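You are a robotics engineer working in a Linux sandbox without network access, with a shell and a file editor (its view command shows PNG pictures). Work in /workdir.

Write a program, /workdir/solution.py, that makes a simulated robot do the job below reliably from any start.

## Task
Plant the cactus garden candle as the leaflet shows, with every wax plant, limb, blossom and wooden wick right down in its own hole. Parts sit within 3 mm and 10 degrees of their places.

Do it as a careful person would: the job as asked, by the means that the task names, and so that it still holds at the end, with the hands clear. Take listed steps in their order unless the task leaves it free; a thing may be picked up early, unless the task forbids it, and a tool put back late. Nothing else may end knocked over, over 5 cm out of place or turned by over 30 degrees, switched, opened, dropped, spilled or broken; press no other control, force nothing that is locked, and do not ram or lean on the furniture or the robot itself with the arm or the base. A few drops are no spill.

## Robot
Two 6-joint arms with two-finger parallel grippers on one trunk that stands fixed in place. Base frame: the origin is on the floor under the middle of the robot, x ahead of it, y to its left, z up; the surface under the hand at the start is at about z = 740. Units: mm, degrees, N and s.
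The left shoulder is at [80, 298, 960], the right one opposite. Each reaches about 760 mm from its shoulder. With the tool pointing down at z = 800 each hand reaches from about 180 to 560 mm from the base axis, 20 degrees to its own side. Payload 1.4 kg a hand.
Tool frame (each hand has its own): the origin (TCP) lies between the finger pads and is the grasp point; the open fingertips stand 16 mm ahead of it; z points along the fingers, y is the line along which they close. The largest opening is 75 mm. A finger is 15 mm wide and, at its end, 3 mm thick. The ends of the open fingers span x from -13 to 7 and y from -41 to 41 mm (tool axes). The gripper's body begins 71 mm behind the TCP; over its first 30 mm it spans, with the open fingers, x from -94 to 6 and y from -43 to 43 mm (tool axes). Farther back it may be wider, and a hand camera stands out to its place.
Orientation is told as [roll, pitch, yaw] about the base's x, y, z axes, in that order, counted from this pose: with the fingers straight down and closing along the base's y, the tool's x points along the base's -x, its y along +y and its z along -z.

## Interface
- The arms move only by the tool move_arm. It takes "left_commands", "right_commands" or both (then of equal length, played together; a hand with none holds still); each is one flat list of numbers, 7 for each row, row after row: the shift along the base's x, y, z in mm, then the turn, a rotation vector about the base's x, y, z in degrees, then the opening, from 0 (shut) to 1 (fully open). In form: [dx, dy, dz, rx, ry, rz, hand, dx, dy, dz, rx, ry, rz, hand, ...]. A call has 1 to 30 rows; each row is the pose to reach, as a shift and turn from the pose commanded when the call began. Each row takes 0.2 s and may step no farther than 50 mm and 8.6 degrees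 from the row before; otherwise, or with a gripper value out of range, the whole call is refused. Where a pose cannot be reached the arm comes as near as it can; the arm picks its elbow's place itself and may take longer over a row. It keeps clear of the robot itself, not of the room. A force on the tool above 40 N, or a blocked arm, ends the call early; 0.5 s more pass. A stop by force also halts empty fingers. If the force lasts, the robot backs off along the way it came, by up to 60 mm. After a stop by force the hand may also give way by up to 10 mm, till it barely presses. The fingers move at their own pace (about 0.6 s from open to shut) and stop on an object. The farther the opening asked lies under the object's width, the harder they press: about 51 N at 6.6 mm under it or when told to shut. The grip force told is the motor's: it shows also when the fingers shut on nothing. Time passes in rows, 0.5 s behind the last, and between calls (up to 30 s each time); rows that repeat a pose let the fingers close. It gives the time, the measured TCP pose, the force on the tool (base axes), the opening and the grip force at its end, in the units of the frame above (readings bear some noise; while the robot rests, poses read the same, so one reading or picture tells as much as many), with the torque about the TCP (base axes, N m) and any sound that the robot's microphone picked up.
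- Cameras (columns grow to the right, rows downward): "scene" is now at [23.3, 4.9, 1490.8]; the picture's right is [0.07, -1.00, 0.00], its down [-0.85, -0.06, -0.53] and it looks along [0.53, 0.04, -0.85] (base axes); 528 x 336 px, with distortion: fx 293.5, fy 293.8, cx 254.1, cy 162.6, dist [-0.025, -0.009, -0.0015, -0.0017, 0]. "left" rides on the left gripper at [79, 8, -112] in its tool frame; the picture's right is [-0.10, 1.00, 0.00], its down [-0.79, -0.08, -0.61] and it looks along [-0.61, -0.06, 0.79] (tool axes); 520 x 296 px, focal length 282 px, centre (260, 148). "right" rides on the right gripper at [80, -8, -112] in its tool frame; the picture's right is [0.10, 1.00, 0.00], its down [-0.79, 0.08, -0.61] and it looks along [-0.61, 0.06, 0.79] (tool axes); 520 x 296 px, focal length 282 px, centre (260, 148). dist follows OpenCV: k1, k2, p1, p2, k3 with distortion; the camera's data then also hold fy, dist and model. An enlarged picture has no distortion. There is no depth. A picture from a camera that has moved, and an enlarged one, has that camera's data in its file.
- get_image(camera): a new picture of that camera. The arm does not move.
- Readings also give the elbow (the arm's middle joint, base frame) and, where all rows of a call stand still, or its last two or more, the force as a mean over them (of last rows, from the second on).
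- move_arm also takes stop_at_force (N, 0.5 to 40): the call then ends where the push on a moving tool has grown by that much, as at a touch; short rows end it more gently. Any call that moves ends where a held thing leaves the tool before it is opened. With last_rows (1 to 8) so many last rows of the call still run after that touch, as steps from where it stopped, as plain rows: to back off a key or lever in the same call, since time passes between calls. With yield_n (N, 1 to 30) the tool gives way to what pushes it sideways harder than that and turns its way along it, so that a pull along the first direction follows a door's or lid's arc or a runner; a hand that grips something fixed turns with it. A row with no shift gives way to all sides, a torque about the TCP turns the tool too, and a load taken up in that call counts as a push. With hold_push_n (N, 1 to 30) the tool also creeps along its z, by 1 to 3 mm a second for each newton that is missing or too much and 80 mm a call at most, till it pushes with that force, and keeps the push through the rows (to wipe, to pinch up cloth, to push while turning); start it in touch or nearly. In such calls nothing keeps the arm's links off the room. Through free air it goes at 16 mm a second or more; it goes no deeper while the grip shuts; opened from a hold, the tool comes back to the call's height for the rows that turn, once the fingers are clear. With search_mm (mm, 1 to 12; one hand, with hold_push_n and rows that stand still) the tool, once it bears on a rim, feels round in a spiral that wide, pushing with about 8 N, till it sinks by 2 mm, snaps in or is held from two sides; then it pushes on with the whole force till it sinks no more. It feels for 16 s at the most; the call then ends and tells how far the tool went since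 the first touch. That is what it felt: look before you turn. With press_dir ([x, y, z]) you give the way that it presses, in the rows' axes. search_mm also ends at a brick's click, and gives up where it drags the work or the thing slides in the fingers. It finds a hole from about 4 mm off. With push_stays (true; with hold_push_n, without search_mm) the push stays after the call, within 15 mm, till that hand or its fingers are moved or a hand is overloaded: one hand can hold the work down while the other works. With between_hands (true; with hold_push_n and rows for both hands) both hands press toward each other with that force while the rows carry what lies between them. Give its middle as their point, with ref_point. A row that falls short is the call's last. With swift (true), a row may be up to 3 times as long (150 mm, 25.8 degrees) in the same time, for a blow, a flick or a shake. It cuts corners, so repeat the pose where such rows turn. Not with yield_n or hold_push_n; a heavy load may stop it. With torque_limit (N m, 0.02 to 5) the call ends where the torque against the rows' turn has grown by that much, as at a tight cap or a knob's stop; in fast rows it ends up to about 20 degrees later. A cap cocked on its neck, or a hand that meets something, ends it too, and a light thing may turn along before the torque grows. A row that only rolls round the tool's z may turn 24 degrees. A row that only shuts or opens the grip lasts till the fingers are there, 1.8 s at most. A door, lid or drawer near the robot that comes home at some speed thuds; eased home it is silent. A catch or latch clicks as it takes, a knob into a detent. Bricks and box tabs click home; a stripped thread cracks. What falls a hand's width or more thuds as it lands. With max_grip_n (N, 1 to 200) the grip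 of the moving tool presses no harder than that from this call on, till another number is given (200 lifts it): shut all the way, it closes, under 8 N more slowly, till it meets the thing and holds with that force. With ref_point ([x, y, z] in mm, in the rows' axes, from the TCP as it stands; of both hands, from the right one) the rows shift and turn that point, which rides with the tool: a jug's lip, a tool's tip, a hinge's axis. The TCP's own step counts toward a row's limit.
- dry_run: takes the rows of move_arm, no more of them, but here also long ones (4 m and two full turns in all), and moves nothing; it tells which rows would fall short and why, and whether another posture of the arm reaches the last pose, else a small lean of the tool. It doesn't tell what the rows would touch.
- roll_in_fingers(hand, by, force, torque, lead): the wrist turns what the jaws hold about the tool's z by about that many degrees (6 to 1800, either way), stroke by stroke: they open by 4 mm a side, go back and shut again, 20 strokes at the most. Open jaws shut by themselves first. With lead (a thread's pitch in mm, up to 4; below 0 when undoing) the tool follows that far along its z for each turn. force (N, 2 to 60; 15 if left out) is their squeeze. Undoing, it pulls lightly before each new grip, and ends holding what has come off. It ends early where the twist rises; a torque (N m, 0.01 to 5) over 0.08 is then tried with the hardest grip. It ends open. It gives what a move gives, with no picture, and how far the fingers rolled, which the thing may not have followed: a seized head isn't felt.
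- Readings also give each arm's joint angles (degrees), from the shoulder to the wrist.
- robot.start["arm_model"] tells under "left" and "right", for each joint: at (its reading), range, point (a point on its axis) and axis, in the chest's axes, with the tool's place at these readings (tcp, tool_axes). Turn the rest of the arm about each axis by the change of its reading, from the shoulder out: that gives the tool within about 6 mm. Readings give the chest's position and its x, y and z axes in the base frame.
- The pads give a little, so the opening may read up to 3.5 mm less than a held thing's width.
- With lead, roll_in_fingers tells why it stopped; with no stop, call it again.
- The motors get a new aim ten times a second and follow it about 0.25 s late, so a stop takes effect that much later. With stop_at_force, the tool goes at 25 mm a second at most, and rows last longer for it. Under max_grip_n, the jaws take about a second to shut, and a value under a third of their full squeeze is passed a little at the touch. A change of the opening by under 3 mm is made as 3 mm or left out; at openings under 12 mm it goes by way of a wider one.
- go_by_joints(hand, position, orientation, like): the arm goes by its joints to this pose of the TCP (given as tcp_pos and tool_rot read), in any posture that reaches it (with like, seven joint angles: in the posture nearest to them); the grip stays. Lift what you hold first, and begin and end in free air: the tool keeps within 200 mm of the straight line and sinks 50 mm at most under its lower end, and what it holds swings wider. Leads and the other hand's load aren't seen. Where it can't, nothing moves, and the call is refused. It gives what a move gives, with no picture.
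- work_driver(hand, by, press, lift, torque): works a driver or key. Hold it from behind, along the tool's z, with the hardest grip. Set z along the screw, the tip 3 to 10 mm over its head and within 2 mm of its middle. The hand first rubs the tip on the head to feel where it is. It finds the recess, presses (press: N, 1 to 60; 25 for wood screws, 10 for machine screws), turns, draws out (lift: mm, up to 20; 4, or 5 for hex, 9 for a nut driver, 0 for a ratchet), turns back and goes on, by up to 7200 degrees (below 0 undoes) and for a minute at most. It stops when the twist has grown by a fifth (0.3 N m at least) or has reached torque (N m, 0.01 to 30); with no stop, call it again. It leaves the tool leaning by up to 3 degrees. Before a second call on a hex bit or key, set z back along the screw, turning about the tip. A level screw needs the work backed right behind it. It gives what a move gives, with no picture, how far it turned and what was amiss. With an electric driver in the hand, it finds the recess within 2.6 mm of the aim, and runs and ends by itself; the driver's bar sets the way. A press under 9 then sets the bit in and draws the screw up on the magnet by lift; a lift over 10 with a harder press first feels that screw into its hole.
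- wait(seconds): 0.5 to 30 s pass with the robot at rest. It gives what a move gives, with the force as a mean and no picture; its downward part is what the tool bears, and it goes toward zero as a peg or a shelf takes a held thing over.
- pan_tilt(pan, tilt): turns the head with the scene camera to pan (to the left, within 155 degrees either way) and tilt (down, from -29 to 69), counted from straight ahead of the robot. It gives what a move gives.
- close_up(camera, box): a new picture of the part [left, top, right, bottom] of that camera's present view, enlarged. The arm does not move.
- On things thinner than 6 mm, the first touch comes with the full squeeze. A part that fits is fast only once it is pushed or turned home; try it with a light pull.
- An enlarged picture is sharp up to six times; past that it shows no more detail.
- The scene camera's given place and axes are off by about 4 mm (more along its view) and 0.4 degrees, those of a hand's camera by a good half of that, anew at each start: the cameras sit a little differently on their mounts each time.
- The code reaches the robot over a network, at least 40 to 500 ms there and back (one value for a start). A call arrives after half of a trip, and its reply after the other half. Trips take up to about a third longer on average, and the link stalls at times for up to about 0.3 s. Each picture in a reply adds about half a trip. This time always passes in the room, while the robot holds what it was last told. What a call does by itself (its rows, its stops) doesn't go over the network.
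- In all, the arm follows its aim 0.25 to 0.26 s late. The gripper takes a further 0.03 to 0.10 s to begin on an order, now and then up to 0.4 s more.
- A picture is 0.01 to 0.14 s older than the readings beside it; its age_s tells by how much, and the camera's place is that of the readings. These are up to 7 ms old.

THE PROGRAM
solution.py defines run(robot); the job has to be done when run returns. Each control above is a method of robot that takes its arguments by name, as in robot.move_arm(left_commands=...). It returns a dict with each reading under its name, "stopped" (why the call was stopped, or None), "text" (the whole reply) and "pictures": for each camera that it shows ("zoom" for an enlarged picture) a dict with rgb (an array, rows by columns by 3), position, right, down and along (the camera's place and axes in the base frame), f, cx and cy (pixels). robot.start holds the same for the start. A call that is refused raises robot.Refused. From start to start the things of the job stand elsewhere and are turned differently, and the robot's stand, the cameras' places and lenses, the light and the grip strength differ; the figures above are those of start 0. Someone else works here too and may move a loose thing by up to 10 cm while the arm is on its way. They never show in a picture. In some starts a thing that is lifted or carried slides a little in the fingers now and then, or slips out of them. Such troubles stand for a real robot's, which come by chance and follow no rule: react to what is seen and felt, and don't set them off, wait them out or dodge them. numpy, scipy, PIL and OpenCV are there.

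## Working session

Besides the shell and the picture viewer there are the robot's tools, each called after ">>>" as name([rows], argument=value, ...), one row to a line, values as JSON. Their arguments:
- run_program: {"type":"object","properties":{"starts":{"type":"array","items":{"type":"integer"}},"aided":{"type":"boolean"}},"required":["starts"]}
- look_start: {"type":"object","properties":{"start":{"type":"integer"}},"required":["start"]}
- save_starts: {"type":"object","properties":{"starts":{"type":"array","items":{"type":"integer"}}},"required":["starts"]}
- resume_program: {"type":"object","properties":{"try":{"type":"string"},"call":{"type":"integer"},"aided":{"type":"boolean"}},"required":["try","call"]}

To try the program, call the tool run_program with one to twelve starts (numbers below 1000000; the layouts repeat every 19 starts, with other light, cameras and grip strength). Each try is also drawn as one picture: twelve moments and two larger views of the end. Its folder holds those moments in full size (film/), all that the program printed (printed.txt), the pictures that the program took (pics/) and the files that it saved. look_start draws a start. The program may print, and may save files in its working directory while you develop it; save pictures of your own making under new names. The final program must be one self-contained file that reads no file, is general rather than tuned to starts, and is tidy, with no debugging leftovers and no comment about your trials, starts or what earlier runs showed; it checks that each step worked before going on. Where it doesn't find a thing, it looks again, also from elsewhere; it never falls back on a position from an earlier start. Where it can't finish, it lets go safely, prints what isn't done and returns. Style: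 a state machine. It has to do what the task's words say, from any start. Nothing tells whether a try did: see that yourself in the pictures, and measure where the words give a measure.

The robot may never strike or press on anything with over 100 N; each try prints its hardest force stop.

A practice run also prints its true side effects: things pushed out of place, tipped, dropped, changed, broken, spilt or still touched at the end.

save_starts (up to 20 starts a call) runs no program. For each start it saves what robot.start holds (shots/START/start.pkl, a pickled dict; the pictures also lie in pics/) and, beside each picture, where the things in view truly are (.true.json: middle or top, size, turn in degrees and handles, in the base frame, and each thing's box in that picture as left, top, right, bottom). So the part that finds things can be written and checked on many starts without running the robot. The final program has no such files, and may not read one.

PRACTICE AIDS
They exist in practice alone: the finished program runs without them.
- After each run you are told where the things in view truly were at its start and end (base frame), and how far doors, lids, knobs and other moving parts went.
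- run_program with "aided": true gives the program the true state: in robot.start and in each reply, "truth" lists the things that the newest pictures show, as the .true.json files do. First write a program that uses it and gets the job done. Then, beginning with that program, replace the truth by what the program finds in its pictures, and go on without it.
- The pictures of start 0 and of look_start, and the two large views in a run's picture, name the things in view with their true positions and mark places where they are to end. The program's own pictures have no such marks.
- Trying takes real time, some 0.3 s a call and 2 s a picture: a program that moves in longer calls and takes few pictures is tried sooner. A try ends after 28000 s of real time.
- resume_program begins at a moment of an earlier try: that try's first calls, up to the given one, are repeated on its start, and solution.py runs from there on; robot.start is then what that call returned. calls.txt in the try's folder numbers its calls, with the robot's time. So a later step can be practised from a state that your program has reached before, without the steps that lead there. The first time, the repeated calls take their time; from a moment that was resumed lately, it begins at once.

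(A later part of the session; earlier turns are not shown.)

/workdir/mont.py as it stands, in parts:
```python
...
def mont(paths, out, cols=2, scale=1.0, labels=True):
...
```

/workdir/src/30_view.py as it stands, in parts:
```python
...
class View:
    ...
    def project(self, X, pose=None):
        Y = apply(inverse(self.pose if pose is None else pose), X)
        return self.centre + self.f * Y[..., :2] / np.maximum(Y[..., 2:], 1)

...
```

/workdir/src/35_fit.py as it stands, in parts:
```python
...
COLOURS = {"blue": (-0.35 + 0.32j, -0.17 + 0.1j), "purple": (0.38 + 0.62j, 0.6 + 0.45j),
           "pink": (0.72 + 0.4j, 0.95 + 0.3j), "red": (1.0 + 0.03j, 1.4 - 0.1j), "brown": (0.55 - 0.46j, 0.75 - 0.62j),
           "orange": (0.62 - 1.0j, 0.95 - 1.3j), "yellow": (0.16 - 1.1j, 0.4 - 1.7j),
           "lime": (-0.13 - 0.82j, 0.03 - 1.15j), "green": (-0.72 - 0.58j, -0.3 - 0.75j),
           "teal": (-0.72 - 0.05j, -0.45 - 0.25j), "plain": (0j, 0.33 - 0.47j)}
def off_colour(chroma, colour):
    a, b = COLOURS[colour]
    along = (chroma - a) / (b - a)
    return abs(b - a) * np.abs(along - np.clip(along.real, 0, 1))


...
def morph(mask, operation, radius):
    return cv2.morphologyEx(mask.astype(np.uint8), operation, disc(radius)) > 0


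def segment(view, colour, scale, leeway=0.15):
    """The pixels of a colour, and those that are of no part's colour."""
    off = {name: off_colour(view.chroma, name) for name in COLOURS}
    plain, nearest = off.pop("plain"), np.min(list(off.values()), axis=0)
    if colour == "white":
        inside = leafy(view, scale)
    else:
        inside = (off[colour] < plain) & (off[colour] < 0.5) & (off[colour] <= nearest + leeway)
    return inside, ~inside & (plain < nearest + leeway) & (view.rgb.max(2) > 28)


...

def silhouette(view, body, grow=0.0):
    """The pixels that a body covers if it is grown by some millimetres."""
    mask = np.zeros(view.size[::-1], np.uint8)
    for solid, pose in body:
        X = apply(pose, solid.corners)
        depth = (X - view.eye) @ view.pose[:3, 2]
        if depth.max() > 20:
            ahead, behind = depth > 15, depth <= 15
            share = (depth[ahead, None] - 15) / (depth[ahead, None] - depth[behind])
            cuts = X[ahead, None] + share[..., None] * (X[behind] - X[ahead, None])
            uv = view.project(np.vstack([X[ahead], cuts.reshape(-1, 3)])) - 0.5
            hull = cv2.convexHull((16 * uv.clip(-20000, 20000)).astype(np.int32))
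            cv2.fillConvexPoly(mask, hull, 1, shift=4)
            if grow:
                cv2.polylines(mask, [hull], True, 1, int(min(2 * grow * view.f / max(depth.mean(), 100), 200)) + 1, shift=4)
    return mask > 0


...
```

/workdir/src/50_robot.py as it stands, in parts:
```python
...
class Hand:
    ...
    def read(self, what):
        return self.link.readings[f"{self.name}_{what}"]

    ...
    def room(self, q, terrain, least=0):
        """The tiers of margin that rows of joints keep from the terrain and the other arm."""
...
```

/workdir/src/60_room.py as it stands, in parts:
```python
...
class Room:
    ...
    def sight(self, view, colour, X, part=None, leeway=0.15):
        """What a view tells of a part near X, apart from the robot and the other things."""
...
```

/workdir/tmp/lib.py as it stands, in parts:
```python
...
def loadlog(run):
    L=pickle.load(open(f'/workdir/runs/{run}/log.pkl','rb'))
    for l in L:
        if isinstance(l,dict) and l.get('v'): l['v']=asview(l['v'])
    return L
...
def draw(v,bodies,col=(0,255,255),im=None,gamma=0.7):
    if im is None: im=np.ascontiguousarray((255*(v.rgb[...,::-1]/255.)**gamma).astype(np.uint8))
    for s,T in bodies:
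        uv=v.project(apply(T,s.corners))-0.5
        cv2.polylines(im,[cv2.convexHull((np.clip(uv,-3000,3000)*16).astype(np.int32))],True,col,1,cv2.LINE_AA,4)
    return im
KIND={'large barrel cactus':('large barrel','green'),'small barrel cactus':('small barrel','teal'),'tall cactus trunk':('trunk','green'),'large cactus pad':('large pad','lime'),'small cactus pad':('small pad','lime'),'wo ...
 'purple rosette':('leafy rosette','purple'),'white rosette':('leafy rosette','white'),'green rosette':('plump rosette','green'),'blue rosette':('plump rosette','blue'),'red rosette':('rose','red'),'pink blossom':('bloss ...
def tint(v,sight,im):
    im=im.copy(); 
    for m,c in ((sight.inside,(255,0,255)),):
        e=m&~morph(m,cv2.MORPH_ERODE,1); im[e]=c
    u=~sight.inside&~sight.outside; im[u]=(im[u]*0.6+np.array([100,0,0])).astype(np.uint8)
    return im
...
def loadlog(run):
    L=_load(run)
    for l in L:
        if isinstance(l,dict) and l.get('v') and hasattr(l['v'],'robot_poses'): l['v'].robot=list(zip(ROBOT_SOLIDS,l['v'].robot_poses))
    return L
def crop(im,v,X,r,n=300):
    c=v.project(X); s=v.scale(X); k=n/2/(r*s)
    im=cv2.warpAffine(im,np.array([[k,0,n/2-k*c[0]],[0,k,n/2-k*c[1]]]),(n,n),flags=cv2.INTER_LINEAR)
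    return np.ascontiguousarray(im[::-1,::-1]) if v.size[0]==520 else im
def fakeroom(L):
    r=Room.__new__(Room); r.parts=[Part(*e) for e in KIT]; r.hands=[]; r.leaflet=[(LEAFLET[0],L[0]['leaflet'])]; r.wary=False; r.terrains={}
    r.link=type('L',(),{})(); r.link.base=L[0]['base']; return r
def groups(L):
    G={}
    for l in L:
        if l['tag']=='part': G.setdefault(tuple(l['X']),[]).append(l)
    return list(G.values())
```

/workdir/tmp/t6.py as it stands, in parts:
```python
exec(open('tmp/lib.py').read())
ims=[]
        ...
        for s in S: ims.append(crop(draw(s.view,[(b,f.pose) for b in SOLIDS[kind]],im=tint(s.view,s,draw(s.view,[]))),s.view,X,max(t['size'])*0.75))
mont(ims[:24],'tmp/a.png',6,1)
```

>>> run_program(starts=[0,3,7,10,12,18])

```text
start 0: the program ran to its end; ended at 116 s after 154 calls; force stops 0; side effects: none; picture: runs/017_start0/film.png
truly, at the start (base frame, mm): large barrel cactus middle [566.0, 277.0, 772.0], turned -113.0 degrees; tall cactus trunk middle [442.0, 317.0, 762.0], turned -179.0 degrees; large cactus pad middle [603.0, -120.0, 785.0], turned 0.0 degrees; cactus arm middle [373.0, -10.0, 769.0], turned -68.0 degrees; cactus arm middle [571.0, -229.0, 769.0], turned 14.0 degrees; small cactus pad middle [508.0, 275.0, 774.0], turned -90.0 degrees; small cactus pad middle [508.0, 350.0, 774.0], turned -90.0 degrees; pink blossom middle [471.0, 361.0, 760.0], turned 155.0 degrees; yellow blossom middle [483.0, -136.0, 760.0], turned 163.0 degrees; orange blossom middle [542.0, -162.0, 760.0], turned 151.0 degrees; purple rosette middle [360.0, -275.0, 763.0], turned 54.0 degrees; green rosette middle [419.0, 242.0, 762.0], turned 21.0 degrees; red rosette middle [336.0, 189.0, 754.0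], turned 136.0 degrees; blue rosette middle [388.0, 403.0, 762.0], turned -4.0 degrees; white rosette middle [356.0, 80.0, 762.0], turned 33.0 degrees; wooden wick middle [413.0, -195.0, 769.0], turned -90.0 degrees
truly, at the end (base frame, mm): large barrel cactus middle [566.0, 277.0, 772.0], turned -113.0 degrees; tall cactus trunk middle [442.0, 317.0, 762.0], turned -179.0 degrees; small barrel cactus middle [621.0, 489.0, 758.0], turned 138.0 degrees; large cactus pad middle [603.0, -120.0, 785.0], turned 0.0 degrees; cactus arm middle [373.0, -10.0, 769.0], turned -68.0 degrees; small cactus pad middle [508.0, 275.0, 774.0], turned -90.0 degrees; small cactus pad middle [508.0, 350.0, 774.0], turned -90.0 degrees; pink blossom middle [471.0, 361.0, 760.0], turned 155.0 degrees; green rosette middle [419.0, 242.0, 762.0], turned 21.0 degrees; red rosette middle [336.0, 189.0, 754.0], turned 136.0 degrees; blue rosette middle [388.0, 403.0, 762.0], turned -4.0 degrees; white rosette middle [356.0, 80.0, 762.0], turned 33.0 degrees; concrete trough middle [563.0, 80.0, 767.0], turned -90.0 degrees; beige work board middle [503.0, 80.0, 751.0], turned -90.0 degrees; cactus garden leaflet middle [819.0, 76.0, 873.0], turned -83.0 degrees
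left 10 [ 0.35  1.06  0.07  3.23 -1.12  0.52  3.27  2.02 -0.95 -0.08 -0.87  0.09 -0.16  0.02 -0.11 -0.17 -0.16 -0.01] fingers [-2.63 -1.28  0.92] 0.62 0.00
right 10 [ 0.18  0.84  0.08  1.78  0.85 -0.04  0.16 -3.48  1.05 -0.46 -0.7   0.04 -0.31  0.25 -0.06 -0.06  0.05 -0.19] fingers [ 3.65  0.19 -4.71] 0.62 0.00
head [-4.82  0.64 -1.98 -0.04 -0.3  -0.05] leaflet [166.97 -14.33] cpu 2.0
0.2 [2, 5] 0.1 [2, 5] 0.2 [6, 10] 0.3 [3, 7] 0.1 [3, 7] 0.3 [6, 8] 0.1 [6, 8] 0.1 [0, 8] 0.3 [5, 6] 0.2 [6, 6] 0.2 [6, 6] 0.1 [6, 6] 0.2 [7, 12] 0.0 [7, 12] 0.1 [6, 12] 0.0 [6, 12] 0.0 [6, 12] 0.1 [6, 12] 0.1 [3, 5]

start 3: the program ran to its end; ended at 155 s after 154 calls; force stops 0; side effects: none; picture: runs/017_start3/film.png
truly, at the start (base frame, mm): large barrel cactus middle [760.0, 214.0, 763.0], turned 134.0 degrees; tall cactus trunk middle [560.0, 291.0, 763.0], turned 51.0 degrees; small barrel cactus middle [798.0, 313.0, 756.0], turned -163.0 degrees; large cactus pad middle [653.0, -220.0, 785.0], turned 0.0 degrees; cactus arm middle [500.0, -359.0, 769.0], turned -113.0 degrees; cactus arm middle [490.0, -150.0, 769.0], turned 168.0 degrees; small cactus pad middle [558.0, 175.0, 774.0], turned -90.0 degrees; small cactus pad middle [558.0, 250.0, 774.0], turned -90.0 degrees; pink blossom middle [525.0, 249.0, 760.0], turned -128.0 degrees; yellow blossom middle [601.0, -209.0, 760.0], turned -59.0 degrees; purple rosette middle [415.0, -199.0, 763.0], turned 35.0 degrees; green rosette middle [702.0, 388.0, 753.0], turned 60.0 degrees; red rosette middle [394.0, 170.0, 763.0], turned -71.0 degrees; blue rosette middle [555.0, 376.0, 762.0], turned 178.0 degrees; white rosette middle [396.0, 38.0, 762.0], turned 111.0 degrees; wooden wick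 middle [463.0, -295.0, 769.0], turned -90.0 degrees
truly, at the end (base frame, mm): large barrel cactus middle [760.0, 214.0, 763.0], turned 134.0 degrees; tall cactus trunk middle [560.0, 291.0, 763.0], turned 51.0 degrees; small barrel cactus middle [798.0, 313.0, 756.0], turned -163.0 degrees; large cactus pad middle [653.0, -220.0, 785.0], turned 0.0 degrees; cactus arm middle [500.0, -359.0, 769.0], turned -113.0 degrees; cactus arm middle [490.0, -150.0, 769.0], turned 168.0 degrees; small cactus pad middle [558.0, 175.0, 774.0], turned -90.0 degrees; small cactus pad middle [558.0, 250.0, 774.0], turned -90.0 degrees; pink blossom middle [525.0, 249.0, 760.0], turned -128.0 degrees; purple rosette middle [415.0, -199.0, 763.0], turned 35.0 degrees; green rosette middle [702.0, 388.0, 753.0], turned 60.0 degrees; red rosette middle [394.0, 170.0, 763.0], turned -71.0 degrees; blue rosette middle [555.0, 376.0, 762.0], turned 178.0 degrees; white rosette middle [396.0, 38.0, 762.0], turned 111.0 degrees; beige work board middle [553.0, -20.0, 751.0], turned -90.0 degrees; concrete trough middle [613.0, -20.0, 767.0], turned -90.0 degrees
left 10 [-0.05  0.24  0.73 -1.61 -0.67  1.99  2.89 -4.37  2.86  0.23 -0.44 -0.01 -0.03  0.02 -0.2   0.22  0.19  0.  ] fingers [-1.17  1.21  1.24] 0.62 0.00
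right 10 [-0.83  0.67 -0.07 -2.53  2.93 -2.07 -7.4  -6.72  1.24 -0.6  -0.68 -0.21 -0.24  0.08 -0.08  0.08  0.02 -0.08] fingers [-1.47 -0.2  -0.41] 0.62 0.00
head [ 2.84 -4.9  -1.36  0.23  0.11  0.19] leaflet [141.53 -20.29] cpu 1.9
0.2 [6, 11] 0.1 [6, 11] 0.1 [6, 11] 0.1 [6, 11] 0.2 [6, 9] 0.1 [7, 9] 0.1 [7, 9] 0.2 [7, 9] 0.1 [6, 9] 0.2 [0, 3] 0.2 [0, 3] 0.4 [7, 10] 0.2 [6, 6] 0.2 [7, 4] 0.0 [7, 4] 0.1 [7, 4] 0.1 [3, 4] 0.1 [5, 4] 0.0 [5, 4]

start 7: the program ran to its end; ended at 124 s after 161 calls; force stops 0; side effects: none; picture: runs/017_start7/film.png
truly, at the start (base frame, mm): large barrel cactus middle [553.0, 230.0, 777.0], turned -89.0 degrees; tall cactus trunk middle [520.0, 237.0, 792.0], turned -90.0 degrees; small barrel cactus middle [527.0, 424.0, 767.0], turned -114.0 degrees; large cactus pad middle [553.0, -170.0, 785.0], turned 0.0 degrees; cactus arm middle [421.0, -367.0, 769.0], turned 3.0 degrees; cactus arm middle [267.0, -271.0, 748.0], turned 90.0 degrees; small cactus pad middle [458.0, 225.0, 774.0], turned -90.0 degrees; small cactus pad middle [458.0, 300.0, 774.0], turned -90.0 degrees; pink blossom middle [417.0, 291.0, 760.0], turned -42.0 degrees; yellow blossom middle [417.0, -111.0, 760.0], turned -110.0 degrees; orange blossom middle [503.0, -214.0, 760.0], turned -92.0 degrees; purple rosette middle [631.0, -264.0, 751.0], turned -123.0 degrees; green rosette middle [377.0, -67.0, 762.0], turned -3.0 degrees; red rosette middle [367.0, 152.0, 763.0], turned 109.0 degrees; blue rosette middle [328.0, 299.0, 762.0], turned 78.0 degrees; white rosette middle [551.0, -351.0, 762.0], turned 163.0 degrees
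truly, at the end (base frame, mm): large barrel cactus middle [553.0, 230.0, 777.0], turned -89.0 degrees; tall cactus trunk middle [520.0, 237.0, 792.0], turned -90.0 degrees; small barrel cactus middle [527.0, 424.0, 767.0], turned -114.0 degrees; large cactus pad middle [553.0, -170.0, 785.0], turned 0.0 degrees; cactus arm middle [267.0, -271.0, 748.0], turned 90.0 degrees; small cactus pad middle [458.0, 225.0, 774.0], turned -90.0 degrees; small cactus pad middle [458.0, 300.0, 774.0], turned -90.0 degrees; pink blossom middle [417.0, 291.0, 760.0], turned -42.0 degrees; yellow blossom middle [417.0, -111.0, 760.0], turned -110.0 degrees; orange blossom middle [503.0, -214.0, 760.0], turned -92.0 degrees; purple rosette middle [631.0, -264.0, 751.0], turned -123.0 degrees; green rosette middle [377.0, -67.0, 762.0], turned -3.0 degrees; red rosette middle [367.0, 152.0, 763.0], turned 109.0 degrees; blue rosette middle [328.0, 299.0, 762.0], turned 78.0 degrees; concrete trough middle [513.0, 30.0, 767.0], turned -90.0 degrees; cactus garden leaflet middle [743.0, 137.0, 873.0], turned -89.0 degrees
left 10 [-0.15  0.4  -0.    2.41  0.59  4.71  9.46  0.58  0.39  0.02 -0.2  -0.04  0.27 -0.69 -0.31 -0.16 -0.09  0.57] fingers [-2.06  1.1  -0.63] 0.62 0.00
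right 10 [-0.29 -0.16  0.55  0.49  1.17  2.24  3.44  0.87  2.43 -0.28  0.15 -0.07  0.38  0.01 -0.14 -0.05  0.24  0.02] fingers [-0.02 -3.63 -0.94] 0.63 0.00
head [ 0.02  3.87  1.74 -0.22  0.11 -0.16] leaflet [139.06 107.2 ] cpu 2.1
0.2 [3, 7] 0.2 [0, 6] 0.1 [4, 6] 0.3 [5, 5] 0.2 [7, 9] 0.2 [4, 6] 0.1 [6, 6] 0.2 [6, 9] 0.1 [10, 9] 0.2 [11, 9] 0.2 [7, 13] 0.1 [7, 13] 0.1 [6, 13] 0.2 [7, 6] 0.1 [4, 6] 0.1 [3, 6] 0.1 [3, 6] 0.2 [4, 6]

start 10: the program ran to its end; ended at 220 s after 167 calls; force stops 0; side effects: none; picture: runs/017_start10/film.png
truly, at the start (base frame, mm): large barrel cactus middle [653.0, 180.0, 777.0], turned -90.0 degrees; tall cactus trunk middle [698.0, 252.0, 762.0], turned -52.0 degrees; small barrel cactus middle [662.0, 387.0, 758.0], turned 106.0 degrees; large cactus pad middle [653.0, -220.0, 785.0], turned 0.0 degrees; cactus arm middle [560.0, -409.0, 757.0], turned 180.0 degrees; cactus arm middle [513.0, -118.0, 769.0], turned 5.0 degrees; small cactus pad middle [558.0, 175.0, 774.0], turned -90.0 degrees; small cactus pad middle [558.0, 250.0, 774.0], turned -90.0 degrees; pink blossom middle [512.0, 323.0, 760.0], turned 10.0 degrees; yellow blossom middle [518.0, -256.0, 760.0], turned 58.0 degrees; orange blossom middle [558.0, -295.0, 765.0], turned -90.0 degrees; purple rosette middle [384.0, -182.0, 754.0], turned -155.0 degrees; green rosette middle [429.0, 216.0, 762.0], turned -56.0 degrees; red rosette middle [439.0, -33.0, 763.0], turned -4.0 degrees; blue rosette middle [589.0, 331.0, 762.0], turned -81.0 degrees; white rosette middle [400.0, -273.0, 762.0], turned 19.0 degrees
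truly, at the end (base frame, mm): large barrel cactus middle [653.0, 180.0, 777.0], turned -90.0 degrees; tall cactus trunk middle [698.0, 252.0, 762.0], turned -52.0 degrees; small barrel cactus middle [662.0, 387.0, 758.0], turned 106.0 degrees; cactus arm middle [513.0, -118.0, 769.0], turned 5.0 degrees; small cactus pad middle [558.0, 175.0, 774.0], turned -90.0 degrees; small cactus pad middle [558.0, 250.0, 774.0], turned -90.0 degrees; pink blossom middle [512.0, 323.0, 760.0], turned 10.0 degrees; purple rosette middle [384.0, -182.0, 754.0], turned -155.0 degrees; green rosette middle [429.0, 216.0, 762.0], turned -56.0 degrees; red rosette middle [439.0, -33.0, 763.0], turned -4.0 degrees; blue rosette middle [589.0, 331.0, 762.0], turned -81.0 degrees; concrete trough middle [613.0, -20.0, 767.0], turned -90.0 degrees; beige work board middle [553.0, -20.0, 751.0], turned -90.0 degrees; cactus garden leaflet middle [866.0, -80.0, 873.0], turned -97.0 degrees
left 10 [ 0.08  0.09 -0.06  3.72  0.15  0.66  7.02 -0.82 -2.65  0.51 -0.1   0.02 -0.07  0.01  0.05  0.02 -0.2   0.  ] fingers [-1.2   0.11  1.15] 0.62 0.00
right 8 [ 0.57  0.42  0.69  3.65 -1.18 -2.07 12.79  2.32 -2.46  0.03 -0.77  0.14 -0.92  0.16  0.16  0.   -0.07 -0.14] fingers [-1.75 -0.07 -1.18] 0.63 0.00
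head [ 2.94 -1.83 -6.13  0.08 -0.07  0.07] leaflet [163.51 -47.61] cpu 1.9
0.2 [3, 11] 0.1 [3, 10] 0.1 [4, 10] 0.1 [4, 10] 0.2 [5, 3] 0.1 [5, 3] 0.2 [6, 11] 1.2 [2, 3] 0.2 [6, 7] 0.1 [9, 7] 0.2 [8, 3] 0.2 [5, 9] 0.1 [4, 9] 0.1 [4, 9] 0.2 [3, 7] 0.2 [3, 4] 0.1 [3, 0] 0.1 [3, 4]

start 12: the program ran to its end; ended at 111 s after 158 calls; force stops 0; side effects: none; picture: runs/017_start12/film.png
truly, at the start (base frame, mm): large barrel cactus middle [553.0, 80.0, 777.0], turned -90.0 degrees; tall cactus trunk middle [570.0, 180.0, 764.0], turned -99.0 degrees; small barrel cactus middle [553.0, 230.0, 772.0], turned -90.0 degrees; cactus arm middle [420.0, -279.0, 769.0], turned 172.0 degrees; cactus arm middle [482.0, -439.0, 769.0], turned 51.0 degrees; small cactus pad middle [458.0, 75.0, 774.0], turned -90.0 degrees; small cactus pad middle [458.0, 150.0, 774.0], turned -90.0 degrees; pink blossom middle [379.0, 275.0, 760.0], turned 31.0 degrees; yellow blossom middle [415.0, -220.0, 760.0], turned 127.0 degrees; orange blossom middle [392.0, -413.0, 760.0], turned -121.0 degrees; purple rosette middle [313.0, -298.0, 763.0], turned -21.0 degrees; green rosette middle [302.0, -137.0, 762.0], turned 13.0 degrees; red rosette middle [314.0, 76.0, 763.0], turned 178.0 degrees; blue rosette middle [501.0, 270.0, 762.0], turned -154.0 degrees; white rosette middle [405.0, -104.0, 762.0], turned 88.0 degrees; wooden wick middle [363.0, -395.0, 769.0], turned -90.0 degrees
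truly, at the end (base frame, mm): large barrel cactus middle [553.0, 80.0, 777.0], turned -90.0 degrees; tall cactus trunk middle [570.0, 180.0, 764.0], turned -99.0 degrees; small barrel cactus middle [553.0, 230.0, 772.0], turned -90.0 degrees; large cactus pad middle [553.0, -320.0, 785.0], turned 0.0 degrees; cactus arm middle [420.0, -279.0, 769.0], turned 172.0 degrees; cactus arm middle [482.0, -439.0, 769.0], turned 51.0 degrees; small cactus pad middle [458.0, 75.0, 774.0], turned -90.0 degrees; small cactus pad middle [458.0, 150.0, 774.0], turned -90.0 degrees; pink blossom middle [379.0, 275.0, 760.0], turned 31.0 degrees; yellow blossom middle [415.0, -220.0, 760.0], turned 127.0 degrees; orange blossom middle [392.0, -413.0, 760.0], turned -121.0 degrees; purple rosette middle [313.0, -298.0, 763.0], turned -21.0 degrees; green rosette middle [302.0, -137.0, 762.0], turned 13.0 degrees; red rosette middle [314.0, 76.0, 763.0], turned 178.0 degrees; blue rosette middle [501.0, 270.0, 762.0], turned -154.0 degrees; white rosette middle [405.0, -104.0, 762.0], turned 88.0 degrees
left 10 [ 0.32  0.27  0.41  0.51 -0.67 -1.13 -0.71 -0.13  3.73  0.44 -0.34  0.08 -0.15  0.25 -0.26 -0.05 -0.03 -0.2 ] fingers [-0.12 -3.87 -2.9 ] 0.60 0.00
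right 10 [-0.02  0.86  0.36 -1.89  0.83 -0.31 -7.23 -4.12  3.58 -0.1  -0.81 -0.01 -0.   -0.18 -0.43 -0.2   0.13  0.14] fingers [-1.61  0.24  4.27] 0.62 0.00
head [ 0.17 -2.09 -0.75  0.11  0.01  0.08] leaflet [169.12  49.06] cpu 2.1
0.2 [6, 7] 0.1 [6, 7] 0.1 [6, 7] 0.1 [6, 7] 0.1 [6, 7] 0.3 [10, 4] 0.2 [4, 6] 0.2 [11, 6] 0.1 [11, 6] 0.1 [9, 6] 0.2 [9, 9] 0.2 [8, 6] 0.2 [8, 4] 0.2 [9, 3] 0.1 [9, 3] 0.1 [4, 3] 0.1 [5, 3] 0.1 [3, 3] 0.1 [3, 3]

start 18: the program ran to its end; ended at 135 s after 157 calls; force stops 0; side effects: none; picture: runs/017_start18/film.png
truly, at the start (base frame, mm): large barrel cactus middle [603.0, 180.0, 777.0], turned -90.0 degrees; tall cactus trunk middle [351.0, 364.0, 761.0], turned 75.0 degrees; small barrel cactus middle [577.0, 373.0, 767.0], turned 13.0 degrees; large cactus pad middle [603.0, -220.0, 785.0], turned 0.0 degrees; cactus arm middle [469.0, -250.0, 769.0], turned 121.0 degrees; cactus arm middle [313.0, -252.0, 748.0], turned 90.0 degrees; small cactus pad middle [508.0, 175.0, 774.0], turned -90.0 degrees; small cactus pad middle [508.0, 250.0, 774.0], turned -90.0 degrees; pink blossom middle [450.0, 389.0, 751.0], turned -22.0 degrees; yellow blossom middle [442.0, -138.0, 760.0], turned 8.0 degrees; orange blossom middle [448.0, -322.0, 760.0], turned -63.0 degrees; purple rosette middle [441.0, -76.0, 763.0], turned -57.0 degrees; green rosette middle [340.0, -53.0, 753.0], turned -58.0 degrees; red rosette middle [622.0, 303.0, 763.0], turned 136.0 degrees; blue rosette middle [613.0, 232.0, 760.0], turned -6.0 degrees; white rosette middle [458.0, -206.0, 762.0], turned -15.0 degrees
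truly, at the end (base frame, mm): large barrel cactus middle [603.0, 180.0, 777.0], turned -90.0 degrees; tall cactus trunk middle [351.0, 364.0, 761.0], turned 75.0 degrees; small barrel cactus middle [577.0, 373.0, 767.0], turned 13.0 degrees; large cactus pad middle [603.0, -220.0, 785.0], turned 0.0 degrees; cactus arm middle [469.0, -250.0, 769.0], turned 121.0 degrees; cactus arm middle [313.0, -252.0, 748.0], turned 90.0 degrees; small cactus pad middle [508.0, 175.0, 774.0], turned -90.0 degrees; small cactus pad middle [508.0, 250.0, 774.0], turned -90.0 degrees; pink blossom middle [450.0, 389.0, 751.0], turned -22.0 degrees; yellow blossom middle [442.0, -138.0, 760.0], turned 8.0 degrees; orange blossom middle [448.0, -322.0, 760.0], turned -63.0 degrees; purple rosette middle [441.0, -76.0, 763.0], turned -57.0 degrees; green rosette middle [340.0, -53.0, 753.0], turned -58.0 degrees; red rosette middle [622.0, 303.0, 763.0], turned 136.0 degrees; blue rosette middle [613.0, 232.0, 760.0], turned -6.0 degrees; white rosette middle [458.0, -206.0, 762.0], turned -15.0 degrees
left 10 [ 0.09  0.65  0.66  0.15 -1.19  2.01  4.47  3.95  2.04  0.26 -0.81  0.02 -0.36  0.14 -0.09 -0.01 -0.26 -0.09] fingers [-0.47 -0.38  2.81] 0.62 0.00
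right 9 [ 0.22 -0.07  0.18  3.38 -0.94  1.05 13.89  2.27 -2.89 -0.38 -0.06  0.05 -0.12 -0.01  0.08 -0.04 -0.46  0.02] fingers [ 3.62  0.36 -0.78] 0.62 0.00
head [-0.09 -0.95 -1.    0.05 -0.01  0.03] leaflet [164.98 -22.88] cpu 2.1
0.2 [6, 6] 0.1 [6, 6] 0.1 [6, 7] 0.2 [4, 7] 0.1 [4, 2] 0.2 [7, 0] 0.2 [5, 14] 0.1 [10, 14] 0.2 [8, 8] 0.1 [6, 8] 0.2 [9, 2] 0.1 [9, 5] 0.1 [6, 5] 0.1 [9, 5] 0.1 [9, 5] 0.2 [5, 0] 0.2 [8, 0] 0.1 [3, 0]
```

```bash
cd /workdir && for r in 017_start0 017_start3 017_start7; do echo $r; python3 tmp/t6.py 'barrel' $r; done
```

```text
017_start0
purple rosette   3 tilt   0   6.6 d [ 0.09 -0.6   1.1 ] [0.96 0.94 0.93 0.96 0.96] 0.96 0.00 0.00  t 0.01 0.22
wooden wick      3 tilt   0   0.3 d [ 0.02  0.   -0.58] [ 0.7   0.07  0.09 -0.32  0.06] 0.72 0.01 0.00  t 0.10 0.15
cactus arm       3 tilt   0   0.6 d [-0.17  0.16 -0.04] [ 0.96  0.9  -0.41 -0.24  0.9 ] 0.96 0.00 0.00  t 0.02 0.20
wooden wick      6 tilt   0   1.2 d [-0.11 -0.02 -1.6 ] [ 0.94 -0.57 -0.56 -1.31 -1.16] 0.94 0.00 0.00  t 0.10 0.30
orange blossom   3 tilt   0   0.6 d [ 0.21  0.29 -0.03] [0.68 0.62 0.71 0.63 0.46] 0.71 0.00 0.00  t 0.02 0.21
yellow blossom   3 tilt   0   0.6 d [ 0.38  0.1  -0.12] [0.91 0.84 0.66 0.84 0.75] 0.91 0.00 0.00  t 0.01 0.21
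large cactus pad 2 tilt   0   1.4 d [-0.36 -2.05  0.24] [ 0.93 -0.31 -0.41 -0.29 -0.42] 0.93 0.00 0.00  t 0.04 0.14
cactus arm       3 tilt   0   0.4 d [0.05 0.25 0.26] [ 0.93  0.89  0.89  0.93 -0.11] 0.93 0.00 0.00  t 0.03 0.18
white rosette    3 tilt   0 163.8 d [-0.71 -1.57  6.22] [0.39 0.38 0.42 0.39 0.23] 0.51 0.00 0.18  t 0.01 0.22
red rosette      2 tilt   0   1.3 d [ 0.16  0.19 -0.23] [0.94 0.7  0.72 0.85 0.72] 0.94 0.00 0.00  t 0.01 0.15
green rosette    2 tilt   0   0.4 d [-0.01  0.1   0.81] [0.9  0.89 0.89 0.44 0.59] 0.92 0.00 0.03  t 0.01 0.14
small cactus pad 2 tilt   0   3.8 d [-0.71 -1.05  1.87] [ 0.87  0.68 -0.45  0.04 -0.53] 0.90 0.00 0.06  t 0.06 0.12
large barrel cac 2 tilt   0  30.2 d [-1.05 -1.96  3.95] [0.79 0.77 0.79 0.75 0.78] 0.81 0.00 0.04  t 0.01 0.14
tall cactus trun 3 tilt  90  90.0 d [-0.28  0.06  0.6 ] [ 0.88  0.18 -0.01  0.06  0.25] 0.88 0.00 0.00  t 0.32 0.40
small cactus pad 2 tilt   0   4.5 d [-0.69 -1.18  2.05] [ 0.91 -0.15 -0.28  0.78 -0.52] 0.91 0.00 0.00  t 0.24 0.12
pink blossom     2 tilt   0   2.7 d [-0.24 -0.18  0.33] [0.91 0.84 0.76 0.72 0.85] 0.91 0.00 0.00  t 0.01 0.13
blue rosette     3 tilt   0   1.2 d [ 0.03 -0.45  0.91] [0.95 0.91 0.7  0.61 0.67] 0.95 0.00 0.00  t 0.01 0.21
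small barrel cac 2 tilt   0  81.7 d [-0.85 -2.3   4.54] [0.93 0.94 0.94 0.91 0.94] 0.94 0.00 0.00  t 0.01 0.13
017_start3
wooden wick      3 tilt   0  93.5 d [ 37.66   1.81 -22.33] [-0.56  0.15 -0.56 -0.95 -0.99] 0.19 0.02 0.00  t 0.10 0.14
cactus arm       3 tilt   0   0.5 d [0.1  0.01 0.1 ] [ 0.91  0.82  0.91  0.31 -0.32] 0.91 0.00 0.00  t 0.02 0.18
wooden wick      6 tilt   0   3.1 d [ 0.19 -0.06 -0.76] [-1.08 -1.06 -1.49 -1.07  0.66] 0.83 0.07 0.00  t 0.10 0.28
orange blossom   3 tilt   0   1.0 d [ 0.05  0.12 -0.19] [0.73 0.41 0.59 0.35 0.52] 0.73 0.00 0.00  t 0.01 0.20
large cactus pad 2 tilt   0   1.9 d [ 0.59 -0.1  -1.17] [ 0.95 -0.57 -0.38 -0.73 -0.42] 0.95 0.00 0.00  t 0.04 0.14
yellow blossom   2 tilt   0   2.0 d [-0.01  0.15 -0.18] [0.9  0.73 0.84 0.59 0.86] 0.90 0.00 0.01  t 0.01 0.13
purple rosette   3 tilt   0   3.1 d [ 0.04 -0.02  0.23] [0.96 0.95 0.62 0.67 0.93] 0.96 0.00 0.00  t 0.01 0.22
cactus arm       3 tilt   0   0.8 d [-0.03 -0.02  0.09] [0.96 0.88 0.88 0.96 0.88] 0.96 0.00 0.00  t 0.02 0.24
white rosette    2 tilt   0   9.6 d [-0.13  2.    0.86] [0.55 0.45 0.57 0.63 0.5 ] 0.67 0.00 0.10  t 0.02 0.19
red rosette      2 tilt   0   3.2 d [-0.36  2.63 -1.99] [0.92 0.78 0.83 0.74 0.74] 0.92 0.00 0.00  t 0.01 0.16
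small cactus pad 2 tilt   0   1.6 d [-0.32 -0.27  1.1 ] [ 0.91  0.32 -0.17 -0.65  0.71] 0.91 0.00 0.00  t 0.24 0.13
large barrel cac 3 tilt 180  10.5 d [0.21 0.03 0.06] [0.81 0.74 0.76 0.66 0.68] 0.81 0.00 0.00  t 0.01 0.23
pink blossom     2 tilt   0   3.0 d [-0.1   0.34 -0.31] [0.91 0.57 0.82 0.68 0.66] 0.91 0.00 0.00  t 0.01 0.13
small cactus pad 2 tilt   0  12.3 d [-4.79  4.62  8.62] [0.52 0.36 0.33 0.33 0.37] 0.60 0.00 0.16  t 0.06 0.13
tall cactus trun 3 tilt  93  93.0 d [0.4  0.25 0.67] [ 0.58 -0.41  0.22  0.14  0.16] 0.59 0.00 0.00  t 0.23 0.44
small barrel cac 2 tilt  36  24.1 d [-0.55 -0.73  2.02] [0.67 0.78 0.74 0.81 0.65] 0.83 0.00 0.04  t 0.01 0.13
blue rosette     3 tilt   0   1.1 d [-0.37  0.01  0.57] [0.93 0.69 0.67 0.92 0.64] 0.94 0.00 0.01  t 0.01 0.20
green rosette    3 tilt   0   0.7 d [-0.63  0.04  0.89] [0.79 0.73 0.63 0.55 0.64] 0.79 0.00 0.00  t 0.01 0.21
017_start7
cactus arm       3 tilt   0   0.6 d [-0.47  0.06  0.51] [0.94 0.9  0.94 0.89 0.94] 0.94 0.00 0.00  t 0.03 0.20
white rosette    3 tilt   0 161.7 d [-0.99 -0.3   8.22] [0.53 0.53 0.54 0.55 0.52] 0.59 0.00 0.07  t 0.01 0.21
wooden wick      3 tilt   0   1.5 d [ 0.14 -1.77  0.51] [0.87 0.83 0.65 0.62 0.87] 0.89 0.01 0.00  t 0.10 0.17
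cactus arm       3 tilt  90  89.0 d [-0.27  0.29  1.25] [0.66 0.3  0.32 0.66 0.66] 0.66 0.00 0.00  t 0.02 0.18
purple rosette   3 tilt  45  45.4 d [2.09 0.65 1.95] [0.95 0.27 0.28 0.44 0.36] 0.95 0.00 0.00  t 0.01 0.23
wooden wick      3 tilt   0   0.9 d [-0.57  0.46 -1.76] [0.9  0.92 0.92 0.91 0.91] 0.92 0.00 0.00  t 0.10 0.14
orange blossom   2 tilt   0   0.6 d [-0.07  0.14 -0.13] [0.7  0.63 0.53 0.57 0.58] 0.70 0.00 0.00  t 0.01 0.14
large cactus pad 2 tilt   0   1.1 d [ 0.23  0.55 -1.22] [-0.21 -0.54  0.94 -0.25  0.94] 0.94 0.00 0.00  t 0.04 0.15
yellow blossom   3 tilt   0   0.6 d [0.09 0.12 0.04] [0.74 0.82 0.72 0.65 0.78] 0.82 0.00 0.00  t 0.02 0.21
green rosette    2 tilt   0   1.2 d [ 0.09 -0.35  1.24] [0.6  0.88 0.61 0.84 0.47] 0.88 0.00 0.00  t 0.01 0.18
red rosette      2 tilt   0   2.4 d [ 0.03 -0.02  0.09] [0.92 0.72 0.7  0.92 0.78] 0.92 0.00 0.00  t 0.01 0.15
small cactus pad 2 tilt   0   3.2 d [-0.65 -1.23  1.95] [ 0.74  0.89 -0.46 -0.63 -0.55] 0.89 0.00 0.00  t 0.05 0.13
large barrel cac 3 tilt   0  28.1 d [ 0.84 -1.73  2.37] [0.15 0.18 0.19 0.19 0.18] 0.23 0.00 0.08  t 0.01 0.23
tall cactus trun 3 tilt  30  29.9 d [ 0.19 -0.08  1.3 ] [ 0.64  0.17 -0.04 -0.08  0.64] 0.65 0.00 0.02  t 0.24 0.39
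pink blossom     3 tilt   0   2.3 d [-0.17 -0.25  0.78] [0.89 0.87 0.59 0.85 0.85] 0.89 0.00 0.00  t 0.01 0.19
blue rosette     2 tilt   0   3.1 d [ 0.18  1.88 -1.49] [0.49 0.47 0.43 0.48 0.19] 0.49 0.00 0.00  t 0.01 0.13
small cactus pad 2 tilt   0   4.3 d [-0.39 -1.39  2.39] [ 0.91 -0.63  0.72 -0.58 -0.49] 0.91 0.00 0.00  t 0.22 0.12
small barrel cac 2 tilt   0  42.5 d [-0.47 -1.19  4.67] [0.92 0.85 0.93 0.9  0.86] 0.93 0.00 0.00  t 0.01 0.14
```

```bash
cd /workdir && cat > tmp/v1.py <<'E'
exec(open('tmp/lib.py').read())
ims=[]
for run in sys.argv[3:]:
  L=loadlog(run)
  for g in groups(L):
    t=g[0]['t']; X=g[0]['X']
    if re.search(sys.argv[1],t['name']):
        for l in g[:3]:
            im=crop(draw(l['v'],[]),l['v'],X,max(t['size'])*0.75,int(sys.argv[2])); cv2.putText(im,f"{run[9:]} {t['name'][:7]} {t['tilt']}",(2,12),0,0.45,(0,0,255),1); ims.append(im)
mont(ims[:40],'tmp/a.png',1800//int(sys.argv[2]),1); print(len(ims))
E
python3 tmp/v1.py barrel 225 runs/017* 2>&1 | tail -1; python3 tmp/v1.py barrel 225 017_start0 017_start3 017_start7 017_start10 017_start12 017_start18 016_start15
```

```text
FileNotFoundError: [Errno 2] No such file or directory: '/workdir/runs/runs/017_start0/log.pkl'
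33
```

View /workdir/tmp/a.png

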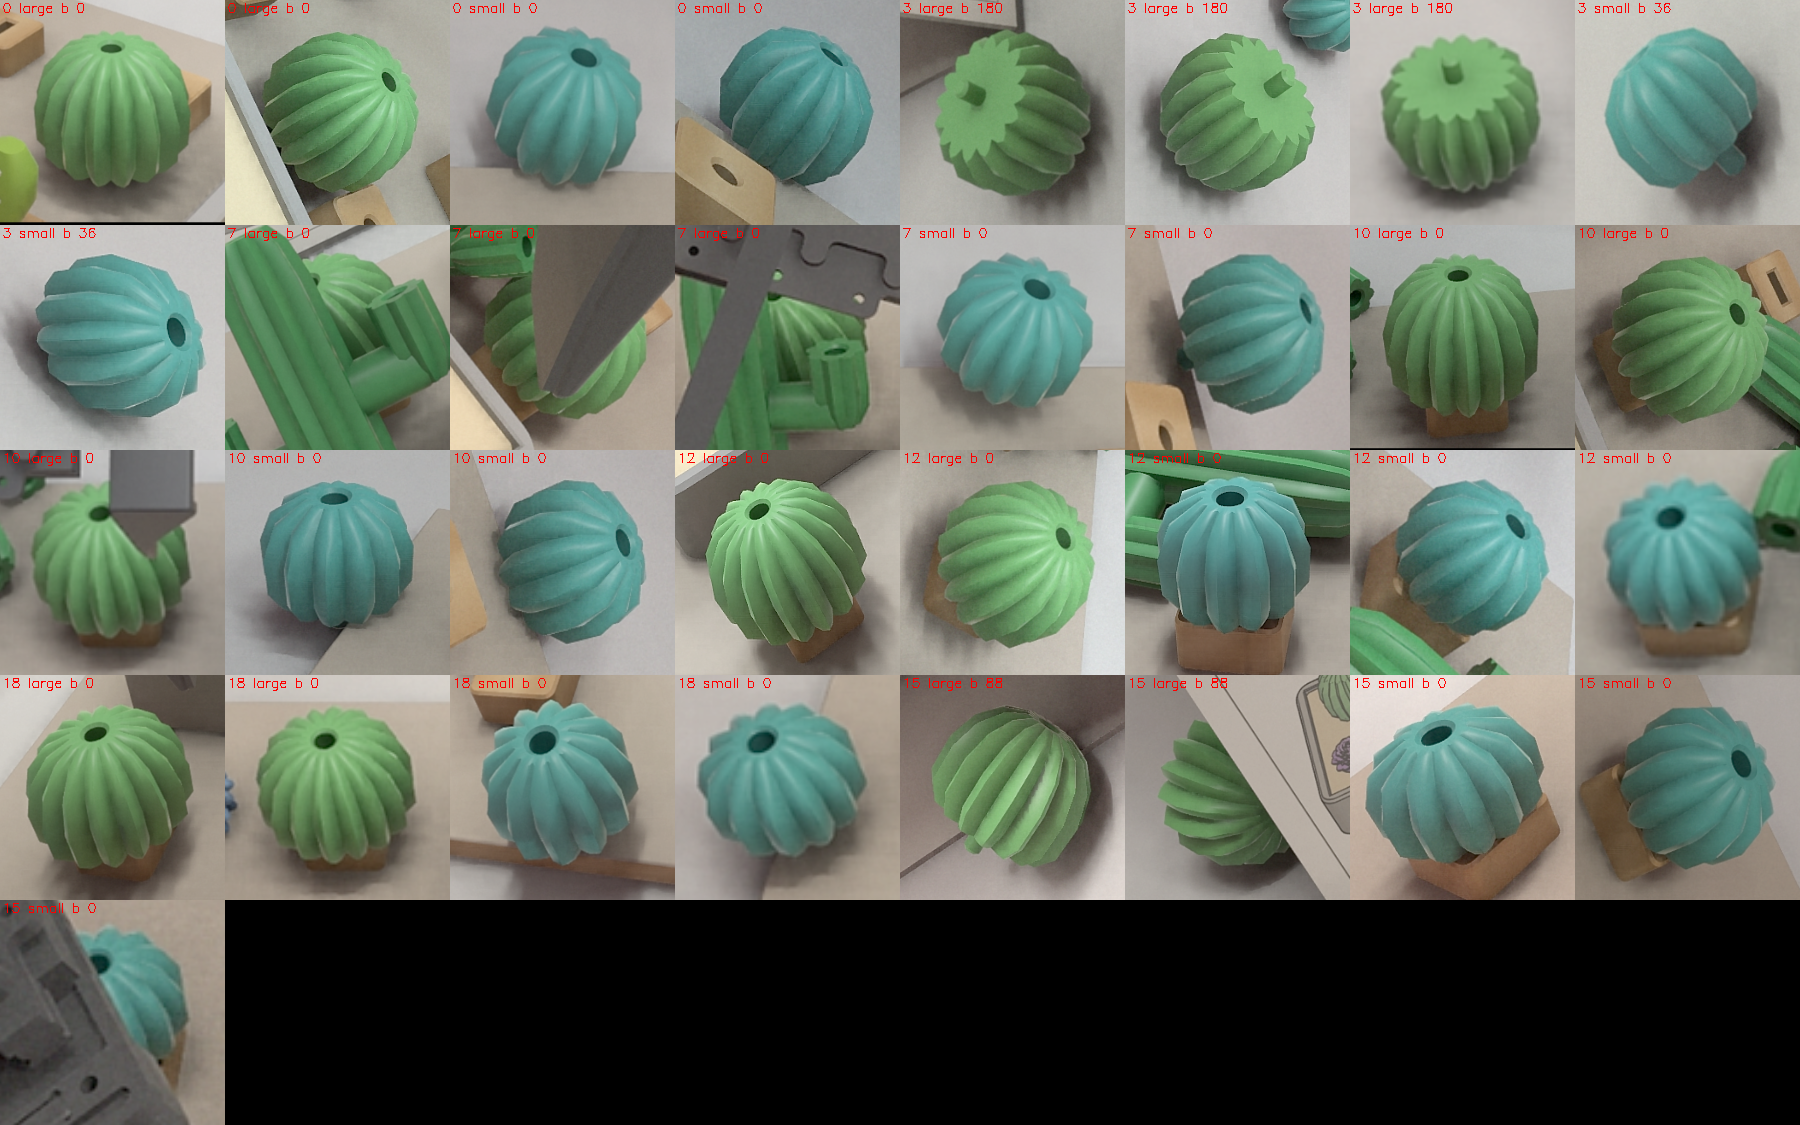

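```bash
cd /workdir && python3 tmp/v1.py 'white|green ros' 225 017_start0 017_start3 017_start7 017_start10 017_start12 017_start18 016_start15
```

```text
37
```

View /workdir/tmp/a.png

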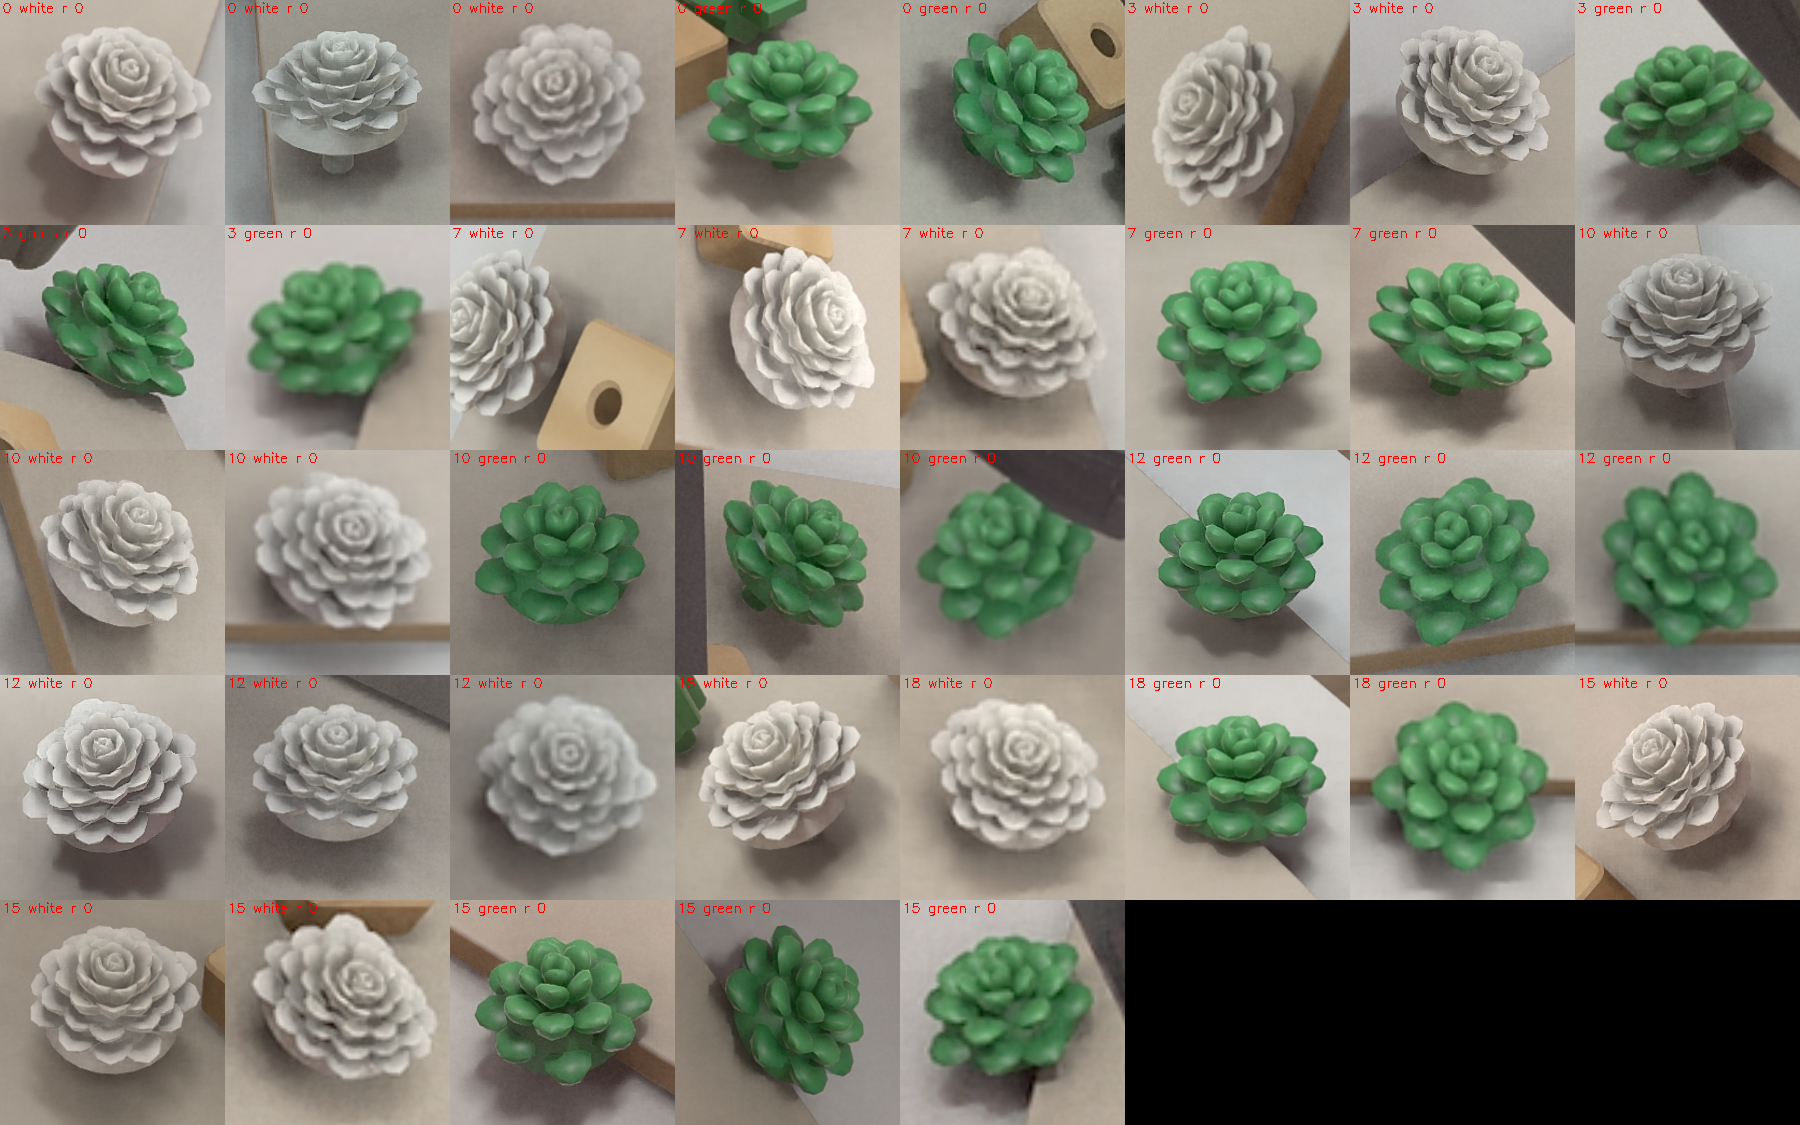

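```bash
cd /workdir && python3 - <<'E'
import re
s=open('src/35_fit.py').read()
a=s.index('def segment('); b=s.index('def silhouette(')
s=s[:a]+'''def filled(mask, area):
    """A mask without its holes of up to so many pixels."""
    _, labels, stats, _ = cv2.connectedComponentsWithStats((~mask).astype(np.uint8), connectivity=4)
    return mask | (stats[:, cv2.CC_STAT_AREA] <= area)[labels]


def creases(view, scale):
    """The pixels near fine edges."""
    grey = np.log(view.rgb.mean(2).astype(np.float32) + 12)
    sigma = max(0.15 * scale, 0.7)
    detail = np.abs(cv2.GaussianBlur(grey, (0, 0), sigma) - cv2.GaussianBlur(grey, (0, 0), 2.2 * sigma))
    detail = cv2.GaussianBlur(detail, (0, 0), 1.5 * sigma)
    return detail > 2.4 * np.percentile(detail, 30) + 0.003


def segment(view, colour, scale, leeway=0.15):
    """The pixels of a colour, and those that are of no part's colour. White stands out by its creases alone."""
    off = {name: off_colour(view.chroma, name) for name in COLOURS}
    plain, nearest = off.pop("plain"), np.min(list(off.values()), axis=0)
    if colour == "white":
        pale = (np.abs(view.chroma - (0.06 - 0.09j)) < 0.2) & (view.rgb.max(2) > 0.3 * np.percentile(view.rgb, 80))
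        leaves = filled(morph(creases(view, scale) & pale, cv2.MORPH_CLOSE, 0.5 * scale), 25 * scale ** 2)
        inside = morph(morph(leaves, cv2.MORPH_OPEN, 2 * scale + 2.5), cv2.MORPH_ERODE, max(0.45 * scale, 1.8))
    else:
        inside = filled((off[colour] < plain) & (off[colour] < 0.5) & (off[colour] <= nearest + leeway), 20 * scale ** 2)
    return inside, ~inside & (plain < nearest + leeway) & (view.rgb.max(2) > 28)


'''+s[b:]
open('src/35_fit.py','w').write(s)
E
cat > tmp/v2.py <<'E'
exec(open('tmp/lib.py').read())
ims=[]
for run in sys.argv[2:]:
  L=loadlog(run); room=fakeroom(L)
  for g in groups(L):
    t=g[0]['t']; X=g[0]['X']; kind,col=KIND[t['name']]
    if re.search(sys.argv[1],t['name']):
        V=[l['v'] for l in g[:3]]+[max([l['v'] for l in L if l['tag']=='tile'],key=lambda v:-np.abs(v.project(X)-v.size/2).max())]
        for v in V:
            s=room.sight(v,col,X)
            im=crop(tint(v,s,draw(v,[])),v,X,max(t['size'])*0.9,225); ims.append(im)
mont(ims[:40],'tmp/a.png',8,1); print(len(ims))
E
python3 tmp/v2.py white 017_start0 017_start3 017_start7 017_start10 017_start12 017_start18 016_start15
```

```text
26
```

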